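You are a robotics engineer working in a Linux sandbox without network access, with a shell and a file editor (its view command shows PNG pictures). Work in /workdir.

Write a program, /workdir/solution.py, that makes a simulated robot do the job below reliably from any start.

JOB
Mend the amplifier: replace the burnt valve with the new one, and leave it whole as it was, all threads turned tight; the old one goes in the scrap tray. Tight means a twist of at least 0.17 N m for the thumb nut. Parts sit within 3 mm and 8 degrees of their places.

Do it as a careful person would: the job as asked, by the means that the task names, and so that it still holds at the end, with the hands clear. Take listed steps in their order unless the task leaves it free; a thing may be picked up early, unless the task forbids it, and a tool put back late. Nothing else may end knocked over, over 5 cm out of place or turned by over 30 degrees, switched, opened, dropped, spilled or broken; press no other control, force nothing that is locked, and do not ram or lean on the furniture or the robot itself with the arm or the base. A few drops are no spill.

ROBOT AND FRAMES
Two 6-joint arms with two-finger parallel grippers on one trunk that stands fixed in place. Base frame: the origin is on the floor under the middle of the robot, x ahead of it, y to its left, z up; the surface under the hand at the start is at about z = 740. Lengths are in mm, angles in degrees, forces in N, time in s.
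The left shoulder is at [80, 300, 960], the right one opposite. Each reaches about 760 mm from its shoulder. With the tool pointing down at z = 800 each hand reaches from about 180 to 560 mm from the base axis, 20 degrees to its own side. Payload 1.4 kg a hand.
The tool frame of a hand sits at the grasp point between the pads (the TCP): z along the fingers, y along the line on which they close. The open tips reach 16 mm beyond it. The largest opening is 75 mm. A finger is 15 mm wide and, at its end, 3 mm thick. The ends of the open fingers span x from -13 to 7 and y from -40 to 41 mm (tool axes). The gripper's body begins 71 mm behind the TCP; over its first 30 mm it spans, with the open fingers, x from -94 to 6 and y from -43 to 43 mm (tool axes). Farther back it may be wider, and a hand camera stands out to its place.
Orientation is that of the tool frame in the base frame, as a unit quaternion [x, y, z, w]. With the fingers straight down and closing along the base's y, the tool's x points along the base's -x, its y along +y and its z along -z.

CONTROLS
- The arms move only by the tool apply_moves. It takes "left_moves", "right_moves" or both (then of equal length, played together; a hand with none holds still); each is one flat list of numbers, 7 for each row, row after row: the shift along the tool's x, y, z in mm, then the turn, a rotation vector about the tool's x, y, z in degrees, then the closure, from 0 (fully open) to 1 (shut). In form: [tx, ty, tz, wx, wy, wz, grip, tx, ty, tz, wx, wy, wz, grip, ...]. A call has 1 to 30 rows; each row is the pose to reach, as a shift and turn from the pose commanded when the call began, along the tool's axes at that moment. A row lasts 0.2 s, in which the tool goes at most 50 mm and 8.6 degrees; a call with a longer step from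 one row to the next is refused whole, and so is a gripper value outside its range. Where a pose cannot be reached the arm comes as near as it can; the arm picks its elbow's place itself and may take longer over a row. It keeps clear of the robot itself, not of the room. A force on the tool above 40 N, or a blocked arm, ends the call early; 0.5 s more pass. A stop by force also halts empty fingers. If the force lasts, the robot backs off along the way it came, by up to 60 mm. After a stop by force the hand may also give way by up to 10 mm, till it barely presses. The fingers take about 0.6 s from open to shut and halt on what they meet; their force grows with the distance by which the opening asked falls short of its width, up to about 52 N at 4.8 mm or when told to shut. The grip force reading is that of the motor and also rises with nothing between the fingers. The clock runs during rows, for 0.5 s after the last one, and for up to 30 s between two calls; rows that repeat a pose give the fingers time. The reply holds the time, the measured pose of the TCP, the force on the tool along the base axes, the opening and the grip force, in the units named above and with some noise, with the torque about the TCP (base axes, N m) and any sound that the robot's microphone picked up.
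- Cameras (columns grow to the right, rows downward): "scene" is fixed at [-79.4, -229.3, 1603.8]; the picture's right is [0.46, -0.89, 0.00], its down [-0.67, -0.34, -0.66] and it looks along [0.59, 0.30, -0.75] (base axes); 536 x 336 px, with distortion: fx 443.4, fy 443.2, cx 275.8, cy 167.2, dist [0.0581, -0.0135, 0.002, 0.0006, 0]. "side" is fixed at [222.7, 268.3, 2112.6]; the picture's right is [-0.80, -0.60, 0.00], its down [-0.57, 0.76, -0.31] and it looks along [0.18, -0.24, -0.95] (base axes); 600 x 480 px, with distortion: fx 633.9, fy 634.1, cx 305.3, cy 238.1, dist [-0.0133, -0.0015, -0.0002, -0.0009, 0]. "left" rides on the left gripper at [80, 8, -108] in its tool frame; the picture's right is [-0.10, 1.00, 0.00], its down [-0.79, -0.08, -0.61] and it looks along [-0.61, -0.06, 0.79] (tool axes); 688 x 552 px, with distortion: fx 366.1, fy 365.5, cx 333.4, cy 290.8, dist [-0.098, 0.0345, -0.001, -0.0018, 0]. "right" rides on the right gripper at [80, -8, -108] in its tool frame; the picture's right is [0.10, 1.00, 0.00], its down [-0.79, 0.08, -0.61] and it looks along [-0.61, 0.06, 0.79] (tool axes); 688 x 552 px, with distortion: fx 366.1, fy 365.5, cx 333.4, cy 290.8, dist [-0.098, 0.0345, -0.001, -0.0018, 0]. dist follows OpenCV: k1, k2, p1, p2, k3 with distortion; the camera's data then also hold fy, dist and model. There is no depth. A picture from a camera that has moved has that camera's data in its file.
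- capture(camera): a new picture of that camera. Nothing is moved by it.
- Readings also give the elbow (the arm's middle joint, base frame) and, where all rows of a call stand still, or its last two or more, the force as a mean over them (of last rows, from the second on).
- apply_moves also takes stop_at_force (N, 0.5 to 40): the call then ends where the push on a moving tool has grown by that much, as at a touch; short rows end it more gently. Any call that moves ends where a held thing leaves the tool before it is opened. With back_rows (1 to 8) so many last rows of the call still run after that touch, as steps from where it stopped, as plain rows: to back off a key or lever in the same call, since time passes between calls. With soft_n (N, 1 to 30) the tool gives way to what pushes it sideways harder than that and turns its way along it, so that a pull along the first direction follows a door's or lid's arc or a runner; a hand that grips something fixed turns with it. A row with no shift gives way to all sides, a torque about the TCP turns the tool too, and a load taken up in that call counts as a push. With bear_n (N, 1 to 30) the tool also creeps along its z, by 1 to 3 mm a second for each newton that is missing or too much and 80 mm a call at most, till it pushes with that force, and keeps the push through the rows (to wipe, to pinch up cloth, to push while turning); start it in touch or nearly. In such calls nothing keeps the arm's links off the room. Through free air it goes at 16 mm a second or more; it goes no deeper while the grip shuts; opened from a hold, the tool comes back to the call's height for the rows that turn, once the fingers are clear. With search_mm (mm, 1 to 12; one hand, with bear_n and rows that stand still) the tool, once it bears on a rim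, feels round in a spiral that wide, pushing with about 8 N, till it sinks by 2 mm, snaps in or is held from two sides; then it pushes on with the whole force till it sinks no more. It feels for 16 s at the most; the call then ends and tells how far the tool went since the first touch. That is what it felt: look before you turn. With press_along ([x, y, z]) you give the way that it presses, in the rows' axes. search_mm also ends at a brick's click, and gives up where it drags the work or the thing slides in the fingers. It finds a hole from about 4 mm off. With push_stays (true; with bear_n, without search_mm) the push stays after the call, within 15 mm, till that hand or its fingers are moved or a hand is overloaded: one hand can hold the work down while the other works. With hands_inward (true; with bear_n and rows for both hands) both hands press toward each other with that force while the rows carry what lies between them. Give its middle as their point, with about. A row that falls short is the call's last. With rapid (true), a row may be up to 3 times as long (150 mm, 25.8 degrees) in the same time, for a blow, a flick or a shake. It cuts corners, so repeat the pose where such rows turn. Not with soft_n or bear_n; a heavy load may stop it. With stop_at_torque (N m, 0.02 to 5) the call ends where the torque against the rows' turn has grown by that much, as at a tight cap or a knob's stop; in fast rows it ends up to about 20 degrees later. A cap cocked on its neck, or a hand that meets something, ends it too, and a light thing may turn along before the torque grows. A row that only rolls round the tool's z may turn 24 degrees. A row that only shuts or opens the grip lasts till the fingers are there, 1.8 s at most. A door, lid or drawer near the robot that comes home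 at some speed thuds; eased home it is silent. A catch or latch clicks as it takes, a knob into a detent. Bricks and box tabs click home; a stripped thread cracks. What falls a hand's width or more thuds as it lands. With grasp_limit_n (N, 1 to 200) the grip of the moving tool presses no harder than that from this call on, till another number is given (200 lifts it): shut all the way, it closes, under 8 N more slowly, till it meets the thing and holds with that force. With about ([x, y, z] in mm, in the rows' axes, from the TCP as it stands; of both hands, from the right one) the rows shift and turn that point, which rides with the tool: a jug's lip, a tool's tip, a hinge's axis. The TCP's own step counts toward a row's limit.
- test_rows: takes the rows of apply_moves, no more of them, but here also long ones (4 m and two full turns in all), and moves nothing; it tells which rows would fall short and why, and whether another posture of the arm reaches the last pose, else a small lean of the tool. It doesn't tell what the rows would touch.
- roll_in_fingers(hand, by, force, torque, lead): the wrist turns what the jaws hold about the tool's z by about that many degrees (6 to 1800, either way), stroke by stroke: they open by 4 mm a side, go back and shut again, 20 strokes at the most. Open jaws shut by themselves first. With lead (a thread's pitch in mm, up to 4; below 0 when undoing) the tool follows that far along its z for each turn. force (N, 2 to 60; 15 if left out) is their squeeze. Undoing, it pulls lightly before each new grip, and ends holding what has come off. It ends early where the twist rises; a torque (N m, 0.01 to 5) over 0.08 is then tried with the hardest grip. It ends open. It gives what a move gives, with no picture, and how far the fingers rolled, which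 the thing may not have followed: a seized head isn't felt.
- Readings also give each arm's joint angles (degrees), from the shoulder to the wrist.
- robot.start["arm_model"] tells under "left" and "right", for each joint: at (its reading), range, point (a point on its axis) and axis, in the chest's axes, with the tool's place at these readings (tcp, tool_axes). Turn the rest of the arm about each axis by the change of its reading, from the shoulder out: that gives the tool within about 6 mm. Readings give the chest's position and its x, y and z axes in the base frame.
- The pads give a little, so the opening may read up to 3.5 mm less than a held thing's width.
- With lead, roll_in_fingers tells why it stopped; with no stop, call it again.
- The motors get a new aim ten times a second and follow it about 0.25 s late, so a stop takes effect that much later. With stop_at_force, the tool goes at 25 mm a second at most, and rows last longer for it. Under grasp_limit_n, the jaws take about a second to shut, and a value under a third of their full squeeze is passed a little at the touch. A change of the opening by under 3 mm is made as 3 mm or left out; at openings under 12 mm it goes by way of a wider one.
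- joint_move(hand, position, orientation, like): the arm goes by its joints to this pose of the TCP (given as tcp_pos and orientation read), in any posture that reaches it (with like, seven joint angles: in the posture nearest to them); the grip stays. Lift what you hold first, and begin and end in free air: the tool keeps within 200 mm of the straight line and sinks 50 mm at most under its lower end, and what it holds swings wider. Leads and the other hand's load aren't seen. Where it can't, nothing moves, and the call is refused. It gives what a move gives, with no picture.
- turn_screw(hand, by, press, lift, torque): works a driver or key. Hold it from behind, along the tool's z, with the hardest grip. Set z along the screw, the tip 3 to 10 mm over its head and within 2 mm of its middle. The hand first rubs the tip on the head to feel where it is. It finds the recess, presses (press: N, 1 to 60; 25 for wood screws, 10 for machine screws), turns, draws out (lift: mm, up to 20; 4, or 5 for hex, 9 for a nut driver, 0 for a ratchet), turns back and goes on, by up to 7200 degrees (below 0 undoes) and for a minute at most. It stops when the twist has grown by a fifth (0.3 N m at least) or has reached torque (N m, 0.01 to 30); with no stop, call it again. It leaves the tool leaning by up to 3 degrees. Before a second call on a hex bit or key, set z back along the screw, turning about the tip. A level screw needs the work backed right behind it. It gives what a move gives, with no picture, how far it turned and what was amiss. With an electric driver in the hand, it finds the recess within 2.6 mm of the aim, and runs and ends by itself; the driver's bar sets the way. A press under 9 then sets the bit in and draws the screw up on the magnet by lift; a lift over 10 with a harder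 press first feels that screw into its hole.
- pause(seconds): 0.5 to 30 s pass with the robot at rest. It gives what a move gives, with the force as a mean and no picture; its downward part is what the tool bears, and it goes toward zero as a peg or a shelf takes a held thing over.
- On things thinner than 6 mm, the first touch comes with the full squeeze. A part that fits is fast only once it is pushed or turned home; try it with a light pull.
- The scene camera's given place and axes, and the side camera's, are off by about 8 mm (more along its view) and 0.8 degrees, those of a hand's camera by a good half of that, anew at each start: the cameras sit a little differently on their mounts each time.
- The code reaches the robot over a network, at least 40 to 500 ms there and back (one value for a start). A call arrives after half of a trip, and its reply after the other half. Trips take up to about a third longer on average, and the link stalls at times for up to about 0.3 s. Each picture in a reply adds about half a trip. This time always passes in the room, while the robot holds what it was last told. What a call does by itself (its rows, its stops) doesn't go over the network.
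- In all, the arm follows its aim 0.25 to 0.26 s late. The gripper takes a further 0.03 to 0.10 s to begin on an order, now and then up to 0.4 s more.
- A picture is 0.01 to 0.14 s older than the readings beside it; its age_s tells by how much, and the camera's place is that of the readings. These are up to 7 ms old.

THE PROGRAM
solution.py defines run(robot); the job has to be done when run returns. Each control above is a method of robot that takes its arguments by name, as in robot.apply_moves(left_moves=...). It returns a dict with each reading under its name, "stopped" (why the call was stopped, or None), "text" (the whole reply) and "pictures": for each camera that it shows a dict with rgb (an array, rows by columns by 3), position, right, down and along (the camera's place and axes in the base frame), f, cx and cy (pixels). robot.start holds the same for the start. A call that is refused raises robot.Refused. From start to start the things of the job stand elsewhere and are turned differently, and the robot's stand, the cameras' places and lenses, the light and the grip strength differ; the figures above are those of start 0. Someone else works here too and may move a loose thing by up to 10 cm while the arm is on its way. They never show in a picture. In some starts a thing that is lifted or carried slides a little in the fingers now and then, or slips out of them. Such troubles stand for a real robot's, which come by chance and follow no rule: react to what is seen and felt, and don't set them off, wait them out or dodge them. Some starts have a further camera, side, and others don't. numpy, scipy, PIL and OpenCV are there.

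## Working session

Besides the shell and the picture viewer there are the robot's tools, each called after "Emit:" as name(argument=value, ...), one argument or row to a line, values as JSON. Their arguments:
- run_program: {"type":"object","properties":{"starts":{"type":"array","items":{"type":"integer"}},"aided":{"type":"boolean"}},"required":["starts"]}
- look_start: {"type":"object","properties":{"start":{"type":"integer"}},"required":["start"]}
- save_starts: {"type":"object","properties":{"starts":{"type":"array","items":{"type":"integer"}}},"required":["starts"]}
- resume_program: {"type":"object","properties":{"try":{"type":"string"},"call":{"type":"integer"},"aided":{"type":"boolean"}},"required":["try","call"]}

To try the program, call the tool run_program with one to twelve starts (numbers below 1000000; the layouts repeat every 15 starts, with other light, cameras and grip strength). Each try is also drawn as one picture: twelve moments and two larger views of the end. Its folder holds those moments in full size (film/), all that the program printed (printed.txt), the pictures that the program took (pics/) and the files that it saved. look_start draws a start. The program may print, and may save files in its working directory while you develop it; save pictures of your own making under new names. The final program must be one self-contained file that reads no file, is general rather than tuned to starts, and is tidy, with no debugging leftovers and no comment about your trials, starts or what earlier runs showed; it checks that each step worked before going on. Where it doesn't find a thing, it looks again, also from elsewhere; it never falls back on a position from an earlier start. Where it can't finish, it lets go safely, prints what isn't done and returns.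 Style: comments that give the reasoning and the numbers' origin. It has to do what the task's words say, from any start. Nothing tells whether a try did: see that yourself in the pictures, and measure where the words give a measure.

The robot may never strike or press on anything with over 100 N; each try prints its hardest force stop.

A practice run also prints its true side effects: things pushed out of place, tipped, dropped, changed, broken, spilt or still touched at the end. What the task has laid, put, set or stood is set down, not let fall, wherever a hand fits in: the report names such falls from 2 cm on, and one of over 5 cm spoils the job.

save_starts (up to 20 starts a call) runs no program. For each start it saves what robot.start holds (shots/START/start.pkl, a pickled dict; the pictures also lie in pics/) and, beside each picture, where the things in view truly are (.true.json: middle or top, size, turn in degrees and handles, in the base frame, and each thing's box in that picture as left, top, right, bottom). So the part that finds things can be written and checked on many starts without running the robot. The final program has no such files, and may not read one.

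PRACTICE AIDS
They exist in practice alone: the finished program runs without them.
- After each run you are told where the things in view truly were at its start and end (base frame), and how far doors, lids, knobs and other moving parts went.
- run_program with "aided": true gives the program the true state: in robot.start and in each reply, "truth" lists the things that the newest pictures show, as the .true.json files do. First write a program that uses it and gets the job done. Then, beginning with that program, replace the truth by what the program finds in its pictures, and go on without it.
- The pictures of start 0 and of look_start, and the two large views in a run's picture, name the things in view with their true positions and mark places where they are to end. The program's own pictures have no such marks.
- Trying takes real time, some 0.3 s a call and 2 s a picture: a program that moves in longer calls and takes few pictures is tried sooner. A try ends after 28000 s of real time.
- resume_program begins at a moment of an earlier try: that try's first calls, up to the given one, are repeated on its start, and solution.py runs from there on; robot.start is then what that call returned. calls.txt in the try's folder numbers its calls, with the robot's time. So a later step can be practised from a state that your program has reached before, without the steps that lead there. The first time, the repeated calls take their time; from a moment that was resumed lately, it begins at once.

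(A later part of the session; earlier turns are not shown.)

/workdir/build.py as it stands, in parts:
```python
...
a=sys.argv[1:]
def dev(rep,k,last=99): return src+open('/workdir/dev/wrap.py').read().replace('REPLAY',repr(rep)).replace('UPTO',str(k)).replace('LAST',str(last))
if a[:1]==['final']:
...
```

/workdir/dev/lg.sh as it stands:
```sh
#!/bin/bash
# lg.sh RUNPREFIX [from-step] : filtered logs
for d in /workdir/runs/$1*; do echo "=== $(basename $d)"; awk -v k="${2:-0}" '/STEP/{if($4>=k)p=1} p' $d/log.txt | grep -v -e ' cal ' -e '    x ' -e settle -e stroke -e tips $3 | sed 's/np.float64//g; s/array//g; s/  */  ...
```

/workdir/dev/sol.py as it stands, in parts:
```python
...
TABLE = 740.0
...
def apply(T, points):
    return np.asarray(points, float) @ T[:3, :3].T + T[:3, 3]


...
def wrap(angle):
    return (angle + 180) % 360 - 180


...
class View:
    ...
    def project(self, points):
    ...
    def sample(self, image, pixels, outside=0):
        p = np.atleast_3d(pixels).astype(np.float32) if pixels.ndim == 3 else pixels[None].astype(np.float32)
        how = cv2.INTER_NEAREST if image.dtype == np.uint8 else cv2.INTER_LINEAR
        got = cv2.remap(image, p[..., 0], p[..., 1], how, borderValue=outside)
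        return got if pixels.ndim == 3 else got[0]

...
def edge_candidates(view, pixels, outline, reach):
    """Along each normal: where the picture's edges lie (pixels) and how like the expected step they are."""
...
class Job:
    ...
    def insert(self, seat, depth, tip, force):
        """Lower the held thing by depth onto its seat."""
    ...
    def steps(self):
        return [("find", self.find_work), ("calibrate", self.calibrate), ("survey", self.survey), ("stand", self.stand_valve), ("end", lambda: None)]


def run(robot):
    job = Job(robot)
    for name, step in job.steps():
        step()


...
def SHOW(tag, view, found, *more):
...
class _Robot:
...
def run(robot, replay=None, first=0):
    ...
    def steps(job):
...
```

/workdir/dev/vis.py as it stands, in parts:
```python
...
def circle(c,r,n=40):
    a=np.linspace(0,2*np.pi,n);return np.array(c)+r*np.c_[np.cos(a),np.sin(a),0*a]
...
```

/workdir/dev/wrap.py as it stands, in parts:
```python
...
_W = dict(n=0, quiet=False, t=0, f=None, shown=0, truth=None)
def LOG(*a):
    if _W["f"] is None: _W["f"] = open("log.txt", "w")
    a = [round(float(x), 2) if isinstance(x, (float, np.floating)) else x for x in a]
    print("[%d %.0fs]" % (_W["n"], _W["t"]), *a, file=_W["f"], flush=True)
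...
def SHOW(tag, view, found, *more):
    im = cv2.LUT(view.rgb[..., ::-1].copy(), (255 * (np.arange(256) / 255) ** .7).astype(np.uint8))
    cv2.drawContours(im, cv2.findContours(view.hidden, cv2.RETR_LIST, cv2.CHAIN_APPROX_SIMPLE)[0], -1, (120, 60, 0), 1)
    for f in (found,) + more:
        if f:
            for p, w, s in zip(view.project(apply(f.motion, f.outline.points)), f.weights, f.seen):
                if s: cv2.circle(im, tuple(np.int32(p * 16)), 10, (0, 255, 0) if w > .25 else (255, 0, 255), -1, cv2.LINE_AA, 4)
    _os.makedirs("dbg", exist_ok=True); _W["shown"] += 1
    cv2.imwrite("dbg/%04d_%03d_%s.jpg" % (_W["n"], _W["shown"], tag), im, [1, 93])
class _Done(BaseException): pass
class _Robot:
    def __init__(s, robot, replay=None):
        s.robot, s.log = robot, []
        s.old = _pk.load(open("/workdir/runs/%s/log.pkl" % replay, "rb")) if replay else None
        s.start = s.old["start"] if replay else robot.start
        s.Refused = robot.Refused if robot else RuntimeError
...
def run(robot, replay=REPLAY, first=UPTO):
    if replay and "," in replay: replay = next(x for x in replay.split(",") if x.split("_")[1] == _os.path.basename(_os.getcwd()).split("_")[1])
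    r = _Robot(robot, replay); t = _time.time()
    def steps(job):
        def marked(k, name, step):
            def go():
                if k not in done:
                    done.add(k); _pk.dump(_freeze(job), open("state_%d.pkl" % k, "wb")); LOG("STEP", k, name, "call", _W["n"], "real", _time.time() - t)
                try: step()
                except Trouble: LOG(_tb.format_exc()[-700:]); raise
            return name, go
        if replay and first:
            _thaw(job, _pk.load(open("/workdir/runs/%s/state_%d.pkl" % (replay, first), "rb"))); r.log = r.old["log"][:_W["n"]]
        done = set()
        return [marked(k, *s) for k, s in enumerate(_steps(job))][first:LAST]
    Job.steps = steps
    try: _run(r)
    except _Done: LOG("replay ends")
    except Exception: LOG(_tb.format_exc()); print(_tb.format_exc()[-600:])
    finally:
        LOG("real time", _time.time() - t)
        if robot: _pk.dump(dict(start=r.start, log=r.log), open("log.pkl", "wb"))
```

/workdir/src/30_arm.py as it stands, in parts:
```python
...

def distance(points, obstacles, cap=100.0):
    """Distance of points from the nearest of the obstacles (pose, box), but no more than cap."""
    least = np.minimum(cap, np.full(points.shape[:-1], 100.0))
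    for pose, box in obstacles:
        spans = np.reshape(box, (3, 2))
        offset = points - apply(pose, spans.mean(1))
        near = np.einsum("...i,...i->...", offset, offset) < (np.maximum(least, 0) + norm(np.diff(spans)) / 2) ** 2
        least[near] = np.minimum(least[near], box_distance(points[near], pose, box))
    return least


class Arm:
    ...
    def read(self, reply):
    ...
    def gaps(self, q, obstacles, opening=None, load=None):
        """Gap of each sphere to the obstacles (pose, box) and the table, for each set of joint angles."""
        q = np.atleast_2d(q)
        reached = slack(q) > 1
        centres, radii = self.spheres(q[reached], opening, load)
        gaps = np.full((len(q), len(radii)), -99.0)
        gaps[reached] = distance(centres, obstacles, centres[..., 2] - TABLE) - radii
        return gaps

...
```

```bash
cd /workdir && python3 - <<'E'
p='src/30_arm.py'
s=open(p).read()
s=s.replace('''def distance(points, obstacles, cap=100.0):
    """Distance of points from the nearest of the obstacles (pose, box), but no more than cap."""
    least = np.minimum(cap, np.full(points.shape[:-1], 100.0))
''','''def distance(points, obstacles):
    """Distance of points from the nearest of the obstacles (pose, box); what is beyond 120 mm doesn't matter."""
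    least = np.full(points.shape[:-1], 120.0)
''')
s=s.replace("gaps[reached] = distance(centres, obstacles, centres[..., 2] - TABLE) - radii","gaps[reached] = np.minimum(distance(centres, obstacles), centres[..., 2] - TABLE) - radii")
open(p,'w').write(s)
E
python3 build.py
```

```text
(no output)
```

Emit:
run_program(
  starts=[0,3],
  aided=true,
)

```text
start 0: the program ran to its end; ended at 105 s after 52 calls; force stops 0; side effects: none; picture: runs/017_start0/film.png
truly, at the start (base frame, mm): valve cage middle [425.0, -170.0, 860.0], turned -135.0 degrees; preamp valve middle [467.0, -128.0, 821.0], turned -135.0 degrees; new valve middle [414.0, -79.0, 755.0], turned 144.0 degrees; rectifier valve middle [383.0, -213.0, 826.0], turned -135.0 degrees; thumb nut middle [496.0, -99.0, 897.0], turned -135.0 degrees; thumb nut middle [354.0, -242.0, 897.0], turned -135.0 degrees; burnt valve middle [425.0, -170.0, 831.0], turned -135.0 degrees; amp scrap top [660.0, -9.0, 744.0], turned 168.0 degrees; amplifier chassis middle [448.0, -193.0, 822.0], turned -135.0 degrees; amplifier tone knob middle [352.0, -180.0, 775.0], turned to -135.0 degrees (shut -135.0, open 135.0); red bar magnet middle [319.0, -401.0, 752.0], turned -135.0 degrees; blue bar magnet middle [349.0, -431.0, 752.0], turned -135.0 degrees; brass base plate middle [270.0, -352.0, 760.0], turned -135.0 degrees; amplifier volume knob middle [386.0, -146.0, 775.0], turned to -135.0 degrees (shut -135.0, open 135.0); bass pickup cover middle [395.0, -482.0, 750.0], turned -135.0 degrees; cream bobbin middle [163.0, -441.0, 746.0], turned -135.0 degrees
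truly, at the end (base frame, mm): valve cage middle [425.0, -170.0, 860.0], turned -135.0 degrees; preamp valve middle [467.0, -128.0, 821.0], turned -135.0 degrees; new valve middle [369.0, 21.0, 755.0], turned -117.0 degrees; rectifier valve middle [383.0, -213.0, 826.0], turned -135.0 degrees; thumb nut middle [496.0, -99.0, 897.0], turned -135.0 degrees; thumb nut middle [354.0, -242.0, 897.0], turned -135.0 degrees; burnt valve middle [425.0, -170.0, 831.0], turned -135.0 degrees; amp scrap top [660.0, -9.0, 744.0], turned 168.0 degrees; amplifier volume knob middle [386.0, -146.0, 775.0], turned to -135.0 degrees (shut -135.0, open 135.0); amplifier tone knob middle [352.0, -180.0, 775.0], turned to -135.0 degrees (shut -135.0, open 135.0); amplifier chassis middle [448.0, -193.0, 822.0], turned -135.0 degrees; scrap tray middle [660.0, -9.0, 753.0], turned 168.0 degrees; brass base plate middle [270.0, -352.0, 760.0], turned -135.0 degrees; red bar magnet middle [319.0, -401.0, 752.0], turned -135.0 degrees
truly, parts that move: amplifier tone knob turns from -135 (shut) to 135 (open) degrees: -135 at the start, -135 to -135 on the way, -135 at the end; amplifier volume knob turns from -135 (shut) to 135 (open) degrees: -135 at the start, -135 to -135 on the way, -135 at the end
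 stand_valve
    self.pick(valve, hold, 30)
    ~~~~~~~~~^^^^^^^^^^^^^^^^^
  File "solution.py", line 1233, in pick
    self.refit(self.look(), thing, 2, turn)
    ~~~~~~~~~~^^^^^^^^^^^^^^^^^^^^^^^^^^^^^
  File "solution.py", line 1094, in refit
    thing.pose = self.match(view, [thing], spread, apply(thing.pose, thing.middle)) @ thing.pose
                 ~~~~~~~~~~^^^^^^^^^^^^^^^^^^^^^^^^^^^^^^^^^^^^^^^^^^^^^^^^^^^^^^^^
  File "solution.py", line 1088, in match
    raise Trouble("the %s is not where it should be" % things[0].name)
<run_path>.Trouble: the new valve is not where it should be

start 3: the program ran to its end; ended at 76 s after 34 calls; force stops 0; side effects: none; picture: runs/017_start3/film.png
truly, at the start (base frame, mm): valve cage middle [471.0, 130.0, 860.0], turned -90.0 degrees; preamp valve middle [471.0, 190.0, 821.0], turned -90.0 degrees; new valve middle [363.0, 336.0, 755.0], turned -65.0 degrees; rectifier valve middle [471.0, 70.0, 826.0], turned -90.0 degrees; thumb nut middle [471.0, 231.0, 897.0], turned -90.0 degrees; thumb nut middle [471.0, 29.0, 897.0], turned -90.0 degrees; burnt valve middle [471.0, 130.0, 831.0], turned -90.0 degrees; amp scrap top [587.0, 348.0, 744.0], turned -104.0 degrees; black bobbin middle [477.0, -364.0, 746.0], turned -90.0 degrees; cream bobbin middle [477.0, -246.0, 746.0], turned -90.0 degrees; amplifier volume knob middle [426.0, 120.0, 775.0], turned to -135.0 degrees (shut -135.0, open 135.0); amplifier chassis middle [503.0, 130.0, 822.0], turned -90.0 degrees; scrap tray middle [587.0, 348.0, 753.0], turned -104.0 degrees; brass base plate middle [490.0, -108.0, 760.0], turned -90.0 degrees; amplifier tone knob middle [426.0, 72.0, 775.0], turned to -135.0 degrees (shut -135.0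, open 135.0); red bar magnet middle [559.0, -108.0, 752.0], turned -90.0 degrees
truly, at the end (base frame, mm): valve cage middle [471.0, 130.0, 860.0], turned -90.0 degrees; preamp valve middle [471.0, 190.0, 821.0], turned -90.0 degrees; new valve middle [363.0, 336.0, 755.0], turned -65.0 degrees; rectifier valve middle [471.0, 70.0, 826.0], turned -90.0 degrees; thumb nut middle [471.0, 231.0, 897.0], turned -90.0 degrees; thumb nut middle [471.0, 29.0, 897.0], turned -90.0 degrees; burnt valve middle [471.0, 130.0, 831.0], turned -90.0 degrees; amp scrap top [587.0, 348.0, 744.0], turned -104.0 degrees; scrap tray middle [587.0, 348.0, 753.0], turned -104.0 degrees; amplifier volume knob middle [426.0, 120.0, 775.0], turned to -135.0 degrees (shut -135.0, open 135.0); amplifier chassis middle [503.0, 130.0, 822.0], turned -90.0 degrees; cream bobbin middle [477.0, -246.0, 746.0], turned -90.0 degrees; black bobbin middle [477.0, -364.0, 746.0], turned -90.0 degrees; amplifier tone knob middle [426.0, 72.0, 775.0], turned to -135.0 degrees (shut -135.0, open 135.0); brass base plate middle [490.0, -108.0, 760.0], turned -90.0 degrees; red bar magnet middle [559.0, -108.0, 752.0], turned -90.0 degrees
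truly, parts that move: amplifier volume knob turns from -135 (shut) to 135 (open) degrees: -135 at the start, -135 to -135 on the way, -135 at the end; amplifier tone knob turns from -135 (shut) to 135 (open) degrees: -135 at the start, -135 to -135 on the way, -135 at the end
 stand_valve
    self.pick(valve, hold, 30)
    ~~~~~~~~~^^^^^^^^^^^^^^^^^
  File "solution.py", line 1233, in pick
    self.refit(self.look(), thing, 2, turn)
    ~~~~~~~~~~^^^^^^^^^^^^^^^^^^^^^^^^^^^^^
  File "solution.py", line 1094, in refit
    thing.pose = self.match(view, [thing], spread, apply(thing.pose, thing.middle)) @ thing.pose
                 ~~~~~~~~~~^^^^^^^^^^^^^^^^^^^^^^^^^^^^^^^^^^^^^^^^^^^^^^^^^^^^^^^^
  File "solution.py", line 1088, in match
    raise Trouble("the %s is not where it should be" % things[0].name)
<run_path>.Trouble: the new valve is not where it should be
```

```bash
cd /workdir && dev/lg.sh 017 2
```

```text
=== 017_start0
[24 57s] STEP 2 survey call 24 real 34.02
[26 61s] spot stand (([-183.5 , -21.94]), 179, (0.49))
[26 61s] spot tray (([-284.4 , 55.61]), -57, (0.25))
[26 61s] spot new valve (([-58.82, -72.26]), 1, (0.18))
[28 66s] spot new valve (([-56.95, -74.16]), 0, (0.28))
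[28 66s] STEP 3 stand call 28 real 40.05
[30 71s] match new valve (0.28, 76, ([-0.38, 0.14, -0.24, -0. , 0. , 0.48]))
[30 71s] hold new valve -9.0 False
[30 71s] hold new valve 0.58 (([-13.31, -4.33, 32. ]), ([ 0.95, 0.31, -0. ]))
[33 76s] match new valve (0.23, 59, ([ 0.41, -0.39, 0.22, 0.02, -0.02, 1.06]))
[36 81s] grip new valve 27.6
[38 83s] match new valve (0.37, 48, ([-0.98, 0.43, 2.26, -1.57, 1.56, -0.77]))
[41 87s] match new valve (0.35, 46, ([-0.81, 0.45, 1.04, 0.2 , 0.5 , -0.14]))
[44 93s] set down [ 0.54 0.12 4.59 0.07 -0.17 0.16]
[49 99s] match new valve (0.25, 68, ([-1.68, -3.5 , -0.44, 0. , 0.01, -0.4 ]))
[49 99s] hold new valve 0.93 (([-7.7 , -2.5 , 55.57]), ([ 0.86, 0.28, -0.42]))
[52 105s] match new valve (0.17, 46, ([-0.11, -1.33, -0.39, 0.01, 0.02, 0.52]))
[52 105s] "solution.py", line 1585, in go
 try: step()
 ~~~~^^
 File "solution.py", line 1400, in stand_valve
 self.pick(valve, hold, 30)
 ~~~~~~~~~^^^^^^^^^^^^^^^^^
 File "solution.py", line 1233, in pick
 self.refit(self.look(), thing, 2, turn)
 ~~~~~~~~~~^^^^^^^^^^^^^^^^^^^^^^^^^^^^^
 File "solution.py", line 1094, in refit
 thing.pose = self.match(view, [thing], spread, apply(thing.pose, thing.middle)) @ thing.pose
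 ~~~~~~~~~~^^^^^^^^^^^^^^^^^^^^^^^^^^^^^^^^^^^^^^^^^^^^^^^^^^^^^^^^
 File "solution.py", line 1088, in match
 raise Trouble("the %s is not where it should be" % things[0].name)
<run_path>.Trouble: the new valve is not where it should be

[52 105s] Traceback (most recent call last):
 File "solution.py", line 1593, in run
 try: _run(r)
 ~~~~^^^
 File "solution.py", line 1507, in run
 step()
 ~~~~^^
 File "solution.py", line 1585, in go
 try: step()
 ~~~~^^
 File "solution.py", line 1400, in stand_valve
 self.pick(valve, hold, 30)
 ~~~~~~~~~^^^^^^^^^^^^^^^^^
 File "solution.py", line 1233, in pick
 self.refit(self.look(), thing, 2, turn)
 ~~~~~~~~~~^^^^^^^^^^^^^^^^^^^^^^^^^^^^^
 File "solution.py", line 1094, in refit
 thing.pose = self.match(view, [thing], spread, apply(thing.pose, thing.middle)) @ thing.pose
 ~~~~~~~~~~^^^^^^^^^^^^^^^^^^^^^^^^^^^^^^^^^^^^^^^^^^^^^^^^^^^^^^^^
 File "solution.py", line 1088, in match
 raise Trouble("the %s is not where it should be" % things[0].name)
<run_path>.Trouble: the new valve is not where it should be

[52 105s] real time 56.01
=== 017_start3
[25 56s] STEP 2 survey call 25 real 29.45
[27 61s] spot stand (([-179.94, -24.12]), 90, (0.66))
[27 61s] spot tray (([-218.39, 109.99]), 166, (0.18))
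[27 61s] spot new valve (([-207.31, -110.13]), 106, (0.28))
[29 66s] spot tray (([-215.4 , 111.61]), 166, (0.32))
[29 66s] STEP 3 stand call 29 real 35.28
[31 72s] match new valve (0.22, 60, ([-0.01, -2.7 , 0.11, -0.01, 0.02, -0.13]))
[31 72s] hold new valve 0.52 (([-8.05, 0.85, 43.57]), ([ 0.9 , -0.09, -0.42]))
[34 76s] match new valve (0.19, 51, ([-0.19, 0.89, -0.04, -0. , 0.02, -0.15]))
[34 76s] "solution.py", line 1585, in go
 try: step()
 ~~~~^^
 File "solution.py", line 1400, in stand_valve
 self.pick(valve, hold, 30)
 ~~~~~~~~~^^^^^^^^^^^^^^^^^
 File "solution.py", line 1233, in pick
 self.refit(self.look(), thing, 2, turn)
 ~~~~~~~~~~^^^^^^^^^^^^^^^^^^^^^^^^^^^^^
 File "solution.py", line 1094, in refit
 thing.pose = self.match(view, [thing], spread, apply(thing.pose, thing.middle)) @ thing.pose
 ~~~~~~~~~~^^^^^^^^^^^^^^^^^^^^^^^^^^^^^^^^^^^^^^^^^^^^^^^^^^^^^^^^
 File "solution.py", line 1088, in match
 raise Trouble("the %s is not where it should be" % things[0].name)
<run_path>.Trouble: the new valve is not where it should be

[34 76s] Traceback (most recent call last):
 File "solution.py", line 1593, in run
 try: _run(r)
 ~~~~^^^
 File "solution.py", line 1507, in run
 step()
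 ~~~~^^
 File "solution.py", line 1585, in go
 try: step()
 ~~~~^^
 File "solution.py", line 1400, in stand_valve
 self.pick(valve, hold, 30)
 ~~~~~~~~~^^^^^^^^^^^^^^^^^
 File "solution.py", line 1233, in pick
 self.refit(self.look(), thing, 2, turn)
 ~~~~~~~~~~^^^^^^^^^^^^^^^^^^^^^^^^^^^^^
 File "solution.py", line 1094, in refit
 thing.pose = self.match(view, [thing], spread, apply(thing.pose, thing.middle)) @ thing.pose
 ~~~~~~~~~~^^^^^^^^^^^^^^^^^^^^^^^^^^^^^^^^^^^^^^^^^^^^^^^^^^^^^^^^
 File "solution.py", line 1088, in match
 raise Trouble("the %s is not where it should be" % things[0].name)
<run_path>.Trouble: the new valve is not where it should be

[34 76s] real time 38.97
```

```bash
cd /workdir && python3 - <<'E'
s=open('dev/wrap.py').read()
s=s.replace('''    _os.makedirs("dbg", exist_ok=True); _W["shown"] += 1
''','''    _os.makedirs("dbg", exist_ok=True); _W["shown"] += 1
    if found:
        px = view.project(apply(found.motion, found.outline.points)); c = (px.min(0) + px.max(0)) / 2; h = max((px.max(0) - px.min(0)).max() / 2 + 25, 60); k = 230 / h
        z = cv2.warpAffine(cv2.LUT(view.rgb[..., ::-1].copy(), (255 * (np.arange(256) / 255) ** .7).astype(np.uint8)), np.array([[k, 0, (h - c[0]) * k], [0, k, (h - c[1]) * k]]), (460, 460), flags=cv2.INTER_CUBIC)
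        for p, w, s in zip((px - c + h) * k, found.weights, found.seen):
            if s: cv2.circle(z, tuple(np.int32(p * 16)), 16, (0, 255, 0) if w > .25 else (255, 0, 255), -1, cv2.LINE_AA, 4)
        cv2.putText(z, "%d %s %.2f" % (_W["n"], tag, found.quality), (3, 14), 0, .5, (0, 255, 255)); cv2.imwrite("dbg/z%04d_%03d.jpg" % (_W["n"], _W["shown"]), z, [1, 93])
''')
s=s.replace('''except Trouble: LOG(_tb.format_exc()[-700:]); raise''','''except Trouble as x: LOG("TROUBLE", x, [f.name for f in _tb.extract_tb(x.__traceback__)][1:]); raise''')
s=s.replace('''    except Exception: LOG(_tb''','''    except Trouble as x: print(x)
    except Exception: LOG(_tb''')
open('dev/wrap.py','w').write(s)
E
cat > dev/zz.py <<'E'
"""zz.py DIR[:from[-to]] ... -> v/a.png of the zoomed debug pictures"""
import sys,glob,cv2,numpy as np
ims=[]
for a in sys.argv[1:]:
    d,*r=a.split(':');d='/workdir/'+(d if d=='off' else 'runs/'+d)
    for f in sorted(glob.glob(d+'/dbg/z*.jpg')):
        n=int(f.split('/z')[-1][:4]);ok=not r
        for part in (r[0].split(',') if r else []):
            lo,*hi=part.split('-');ok|=int(lo)<=n<=int((hi or [lo])[0] or 9999)
        if ok: ims.append(cv2.imread(f))
c=4 if len(ims)<=12 else 5
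if c==5: ims=[cv2.resize(i,(380,380),interpolation=cv2.INTER_AREA) for i in ims[:20]]
c=min(c,len(ims))
while len(ims)%c: ims.append(0*ims[0])
cv2.imwrite('/workdir/v/a.png',np.vstack([np.hstack(ims[i:i+c]) for i in range(0,len(ims),c)]))
E
python3 build.py off 017_start0 2 && python3 dev/zz.py off
```

```text
the new valve is not where it should be
```

View /workdir/v/a.png

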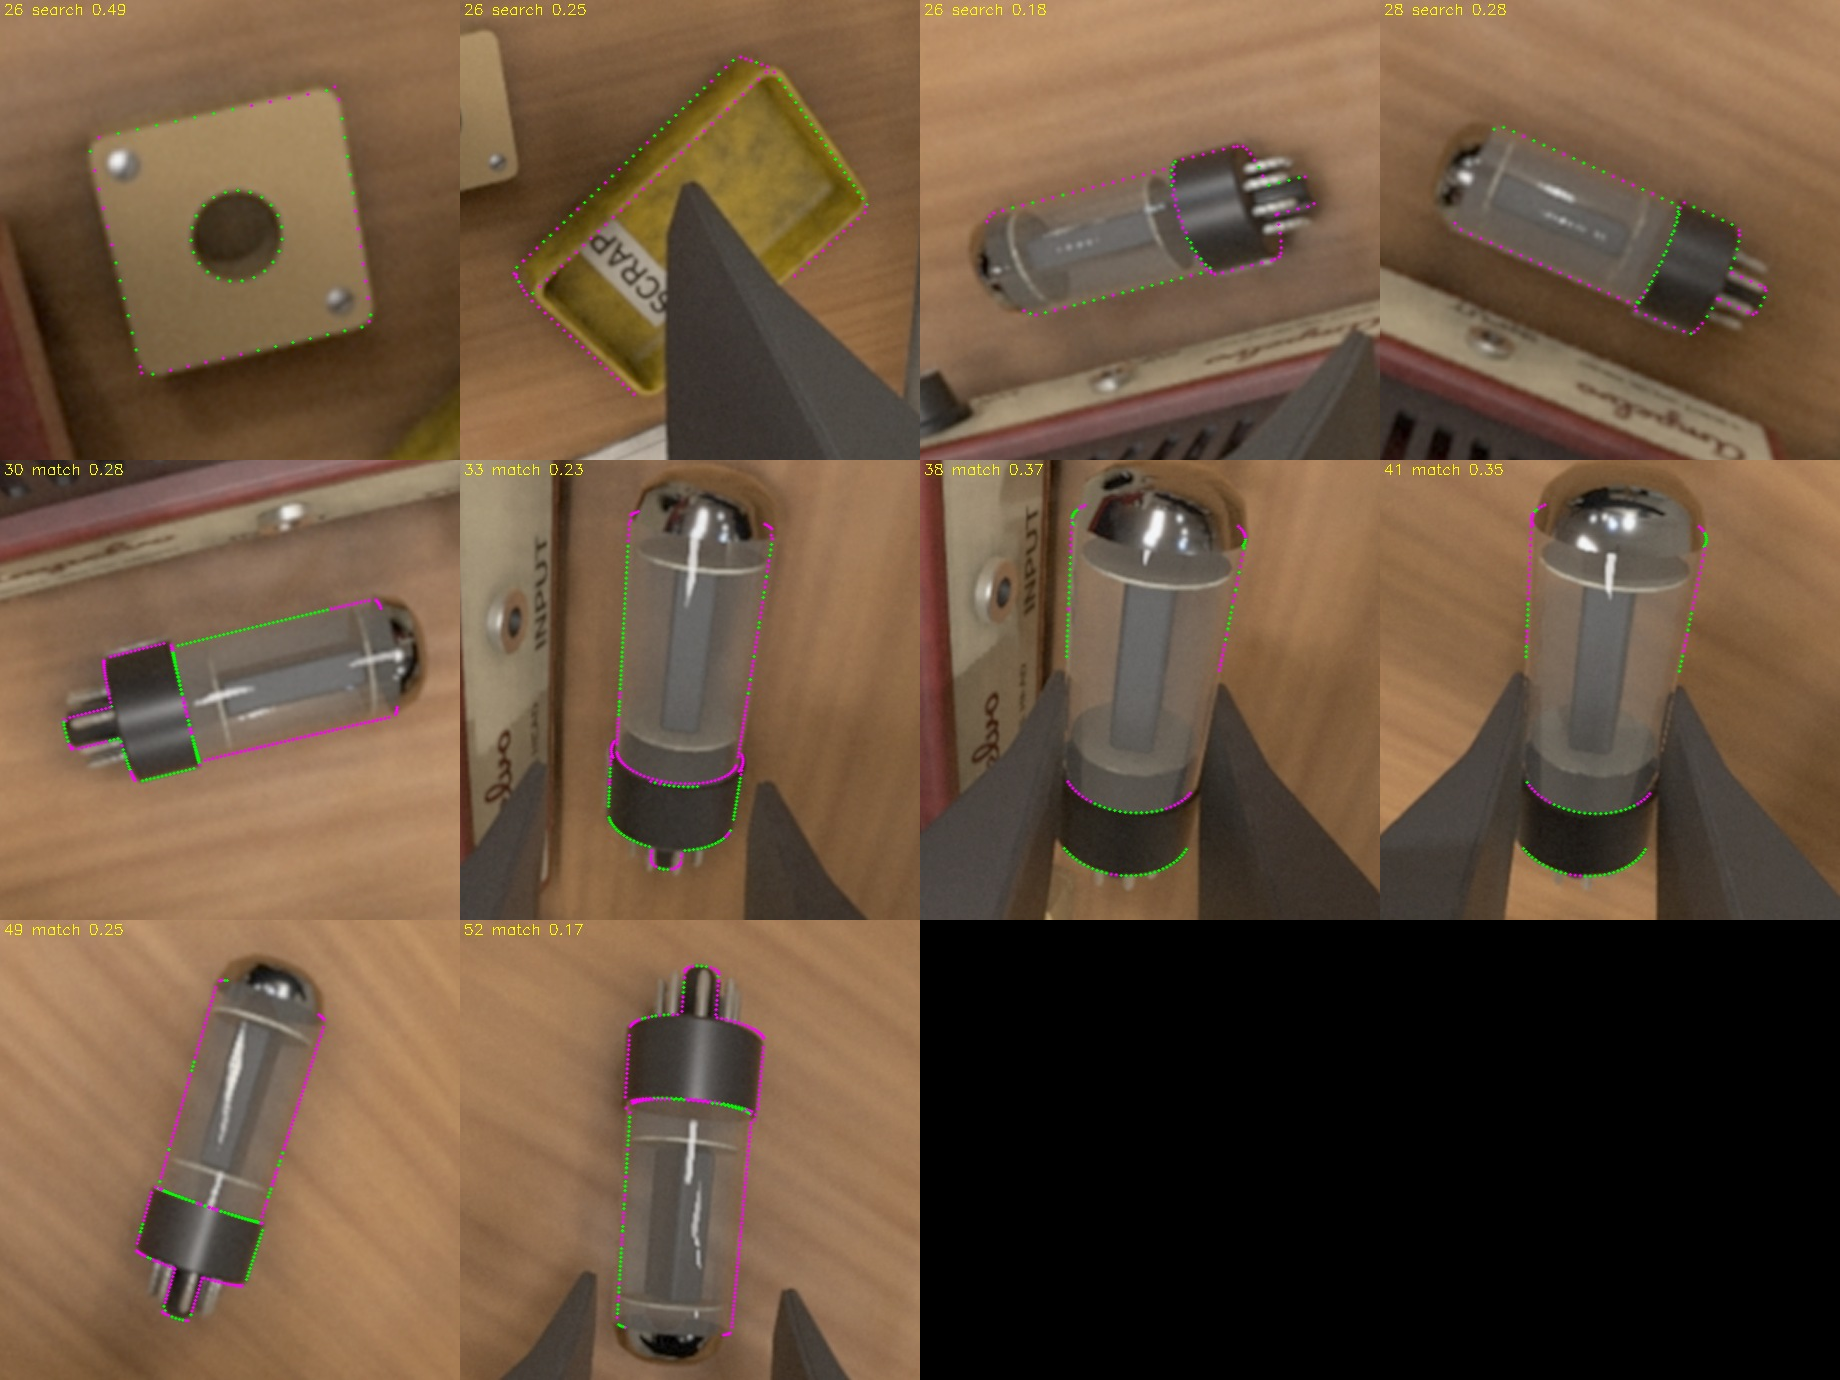

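```bash
cd /workdir/dev && cat > st.py <<'E'
"""replay a run offline and keep (view, fit) of each SHOW"""
import sys,os,shutil,pickle,numpy as np
sys.path.insert(0,'/workdir/dev')
import sol
def collect(run,k):
    os.chdir('/tmp');got=[]
    import importlib;importlib.reload(sol)
    sol.SHOW=lambda tag,view,found,*m:got.append((tag,view,found,sol._W['n']))
    sol.run(None,run,k);return got
E
cat > s1.py <<'E'
from st import *
G=collect('017_start0',2)+collect('017_start3',2)
from sol import *
for tag,v,f,n in G:
    o=f.outline;px=v.project(apply(f.motion,o.points));place,like,seen=edge_candidates(v,px,o,2)
    k=(like/(1+place**2)).argmax(1);r=np.arange(len(k));pl=place[r,k];lk=like[r,k]
    st=lambda d:v.sample(v.features,px+(pl+d)[:,None]*o.normals)-v.sample(v.features,px+(pl-d)[:,None]*o.normals)
    s1,s2=st(.5),st(2.5)
    key=np.c_[o.solid,(o.steps*np.sign(o.steps[:,:1])).round(1)];sg=np.sign(o.steps[:,:1])
    print(n,tag,round(f.quality,2))
    for u in np.unique(key,axis=0):
        m=(key==u).all(1)&seen
        if m.sum()>15: print('   ',u,m.sum(),'like %.2f'%lk[m].mean(),'off %.2f±%.2f'%((pl*sg[:,0])[m&(lk>.1)].mean(),(pl*sg[:,0])[m&(lk>.1)].std()),(s1*sg)[m].mean(0),(s2*sg)[m].mean(0))
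E
python3 s1.py 2>&1 | head -90
```

```text
the new valve is not where it should be
the new valve is not where it should be
26 search 0.49
    [ 0.   0.5 -0.8 -0.1] 42 like 0.69 off -0.28±0.63 [ 0.15 -0.07 -0.06] [ 0.42 -0.2  -0.07]
    [ 1.   0.9 -0.3 -0.3] 23 like 0.95 off -0.17±0.08 [ 0.17 -0.02 -0.05] [ 0.52 -0.01 -0.  ]
26 search 0.25
    [ 0.   0.1  0.2 -1. ] 50 like 0.60 off -0.55±0.90 [-0.01  0.03 -0.12] [-0.02  0.1  -0.53]
    [ 0.   0.2  0.1 -1. ] 45 like 0.69 off -0.14±0.74 [-0.01  0.02 -0.14] [-0.04  0.07 -0.58]
    [ 0.   0.8 -0.6  0.1] 32 like 0.05 off -0.99±0.59 [ 0.   -0.01 -0.03] [-0.04 -0.02 -0.04]
26 search 0.18
    [0.  0.6 0.5 0.6] 31 like 0.16 off -0.25±0.97 [ 0.1  -0.01 -0.03] [ 0.31  0.02 -0.03]
    [2.  0.3 0.6 0.7] 40 like 0.48 off -0.41±0.97 [-0.01  0.04  0.03] [0.01 0.18 0.11]
28 search 0.28
    [0.  0.6 0.5 0.6] 25 like 0.56 off -0.41±0.75 [0.09 0.02 0.02] [0.28 0.17 0.16]
    [2.  0.3 0.6 0.7] 38 like 0.45 off 0.50±0.65 [-0.06  0.07  0.06] [-0.12  0.23  0.2 ]
30 match 0.28
    [0.  0.6 0.5 0.6] 63 like 0.30 off -0.14±0.33 [ 0.16 -0.01 -0.02] [0.45 0.08 0.05]
    [0.  0.9 0.3 0.3] 33 like 0.67 off 0.04±0.35 [0.11 0.01 0.  ] [0.33 0.08 0.06]
    [1.  0.6 0.5 0.6] 34 like 0.24 off -0.14±0.68 [ 0.14  0.   -0.  ] [0.37 0.08 0.06]
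    [2.  0.3 0.6 0.7] 105 like 0.44 off -0.23±0.75 [0.02 0.03 0.02] [0.06 0.15 0.09]
    [2.  0.9 0.3 0.3] 34 like 0.67 off -0.04±0.37 [0.11 0.01 0.  ] [0.33 0.08 0.05]
33 match 0.23
    [0.  0.6 0.5 0.6] 78 like 0.51 off 0.32±0.51 [0.13 0.01 0.01] [0.36 0.16 0.15]
    [1.  0.6 0.5 0.6] 17 like 0.37 off -0.86±1.18 [0.09 0.03 0.02] [0.32 0.15 0.14]
    [2.  0.3 0.6 0.7] 104 like 0.51 off -0.23±0.78 [-0.01  0.05  0.04] [-0.01  0.17  0.13]
    [2.  0.9 0.3 0.3] 40 like 0.43 off -1.24±0.27 [ 0.12 -0.04 -0.04] [ 0.28 -0.08 -0.06]
38 match 0.37
    [0.  0.6 0.5 0.6] 32 like 0.94 off 0.04±0.37 [0.18 0.02 0.02] [0.54 0.22 0.2 ]
    [2.  0.3 0.6 0.7] 68 like 0.54 off 0.11±0.60 [-0.    0.04  0.03] [0.01 0.15 0.1 ]
    [2.  0.9 0.3 0.3] 30 like 0.39 off -0.30±0.33 [ 0.15 -0.05 -0.05] [ 0.42 -0.14 -0.14]
41 match 0.35
    [0.  0.6 0.5 0.6] 32 like 0.96 off 0.05±0.40 [0.22 0.01 0.01] [0.72 0.23 0.21]
    [2.  0.3 0.6 0.7] 68 like 0.49 off -0.44±0.81 [0.02 0.01 0.01] [0.07 0.04 0.04]
    [2.  0.9 0.3 0.3] 30 like 0.50 off -0.10±0.52 [ 0.14 -0.03 -0.03] [ 0.41 -0.1  -0.1 ]
49 match 0.25
    [0.  0.6 0.5 0.6] 63 like 0.36 off -0.30±0.30 [ 0.15 -0.01 -0.  ] [0.44 0.08 0.09]
    [0.  0.9 0.3 0.3] 33 like 0.76 off -0.00±0.25 [0.1  0.01 0.01] [0.31 0.08 0.07]
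    [1.  0.6 0.5 0.6] 33 like 0.33 off -0.11±0.70 [ 0.14 -0.01 -0.  ] [0.37 0.07 0.06]
    [2.  0.3 0.6 0.7] 104 like 0.34 off -0.42±1.00 [0.02 0.02 0.01] [0.09 0.1  0.08]
    [2.  0.9 0.3 0.3] 34 like 0.75 off -0.14±0.30 [0.11 0.01 0.01] [0.32 0.08 0.07]
52 match 0.17
    [0.  0.6 0.5 0.6] 65 like 0.28 off -0.57±0.81 [ 0.13 -0.01 -0.01] [0.42 0.05 0.05]
    [0.  0.9 0.3 0.3] 32 like 0.73 off 0.09±0.67 [0.08 0.02 0.02] [0.22 0.13 0.11]
    [1.  0.6 0.5 0.6] 30 like 0.31 off -0.17±1.16 [0.14 0.01 0.  ] [0.41 0.11 0.08]
    [2.  0.3 0.6 0.7] 104 like 0.35 off -0.23±0.61 [0.01 0.02 0.02] [0.02 0.09 0.07]
    [2.  0.9 0.3 0.3] 35 like 0.70 off -0.82±0.75 [0.08 0.01 0.01] [0.24 0.1  0.1 ]
27 search 0.66
    [ 0.   0.5 -0.8 -0.1] 41 like 0.73 off 0.09±0.45 [ 0.17 -0.09 -0.05] [ 0.37 -0.18  0.05]
    [ 1.   0.9 -0.3 -0.3] 23 like 0.96 off -0.16±0.08 [ 0.24 -0.07 -0.12] [ 0.54 -0.07 -0.05]
27 search 0.18
    [ 0.   0.1  0.2 -1. ] 45 like 0.50 off -0.38±0.59 [-0.07  0.05 -0.11] [-0.19  0.18 -0.49]
    [ 0.   0.2  0.1 -1. ] 26 like 0.07 off -1.56±0.55 [ 0.01  0.   -0.  ] [ 0.06  0.01 -0.01]
    [ 0.   0.8 -0.6  0.1] 18 like 0.50 off -0.06±0.73 [ 0.12 -0.03  0.05] [0.2  0.04 0.6 ]
27 search 0.28
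    [0.  0.6 0.5 0.6] 24 like 0.31 off 0.20±1.04 [0.11 0.02 0.02] [0.36 0.14 0.14]
    [2.  0.3 0.6 0.7] 38 like 0.42 off -0.48±0.68 [-0.    0.03  0.03] [0.01 0.12 0.1 ]
29 search 0.32
    [ 0.   0.1  0.2 -1. ] 107 like 0.42 off -0.15±0.61 [ 0.04 -0.01 -0.12] [ 0.07  0.01 -0.19]
31 match 0.22
    [0.  0.6 0.5 0.6] 63 like 0.16 off -0.09±0.66 [ 0.14 -0.02 -0.01] [0.38 0.04 0.05]
    [0.  0.9 0.3 0.3] 33 like 0.57 off 0.08±0.17 [ 0.1  -0.01 -0.  ] [0.23 0.05 0.06]
    [1.  0.6 0.5 0.6] 34 like 0.30 off -1.20±1.06 [ 0.21 -0.    0.  ] [0.37 0.09 0.1 ]
    [2.  0.3 0.6 0.7] 105 like 0.37 off 0.14±0.71 [0.02 0.02 0.01] [0.04 0.12 0.08]
    [2.  0.9 0.3 0.3] 34 like 0.56 off -0.02±0.20 [ 0.11 -0.01 -0.  ] [0.24 0.05 0.05]
34 match 0.19
    [0.  0.6 0.5 0.6] 63 like 0.20 off -0.42±0.70 [ 0.21 -0.05 -0.03] [0.44 0.01 0.05]
    [0.  0.9 0.3 0.3] 32 like 0.58 off 0.04±0.45 [ 0.12 -0.01 -0.  ] [0.25 0.06 0.07]
    [1.  0.6 0.5 0.6] 33 like 0.25 off -0.61±0.99 [ 0.32 -0.04 -0.03] [0.51 0.06 0.06]
    [2.  0.3 0.6 0.7] 108 like 0.29 off -0.07±0.78 [0.02 0.02 0.01] [0.03 0.1  0.07]
    [2.  0.9 0.3 0.3] 34 like 0.60 off -0.09±0.44 [ 0.12 -0.    0.  ] [0.25 0.06 0.07]
```

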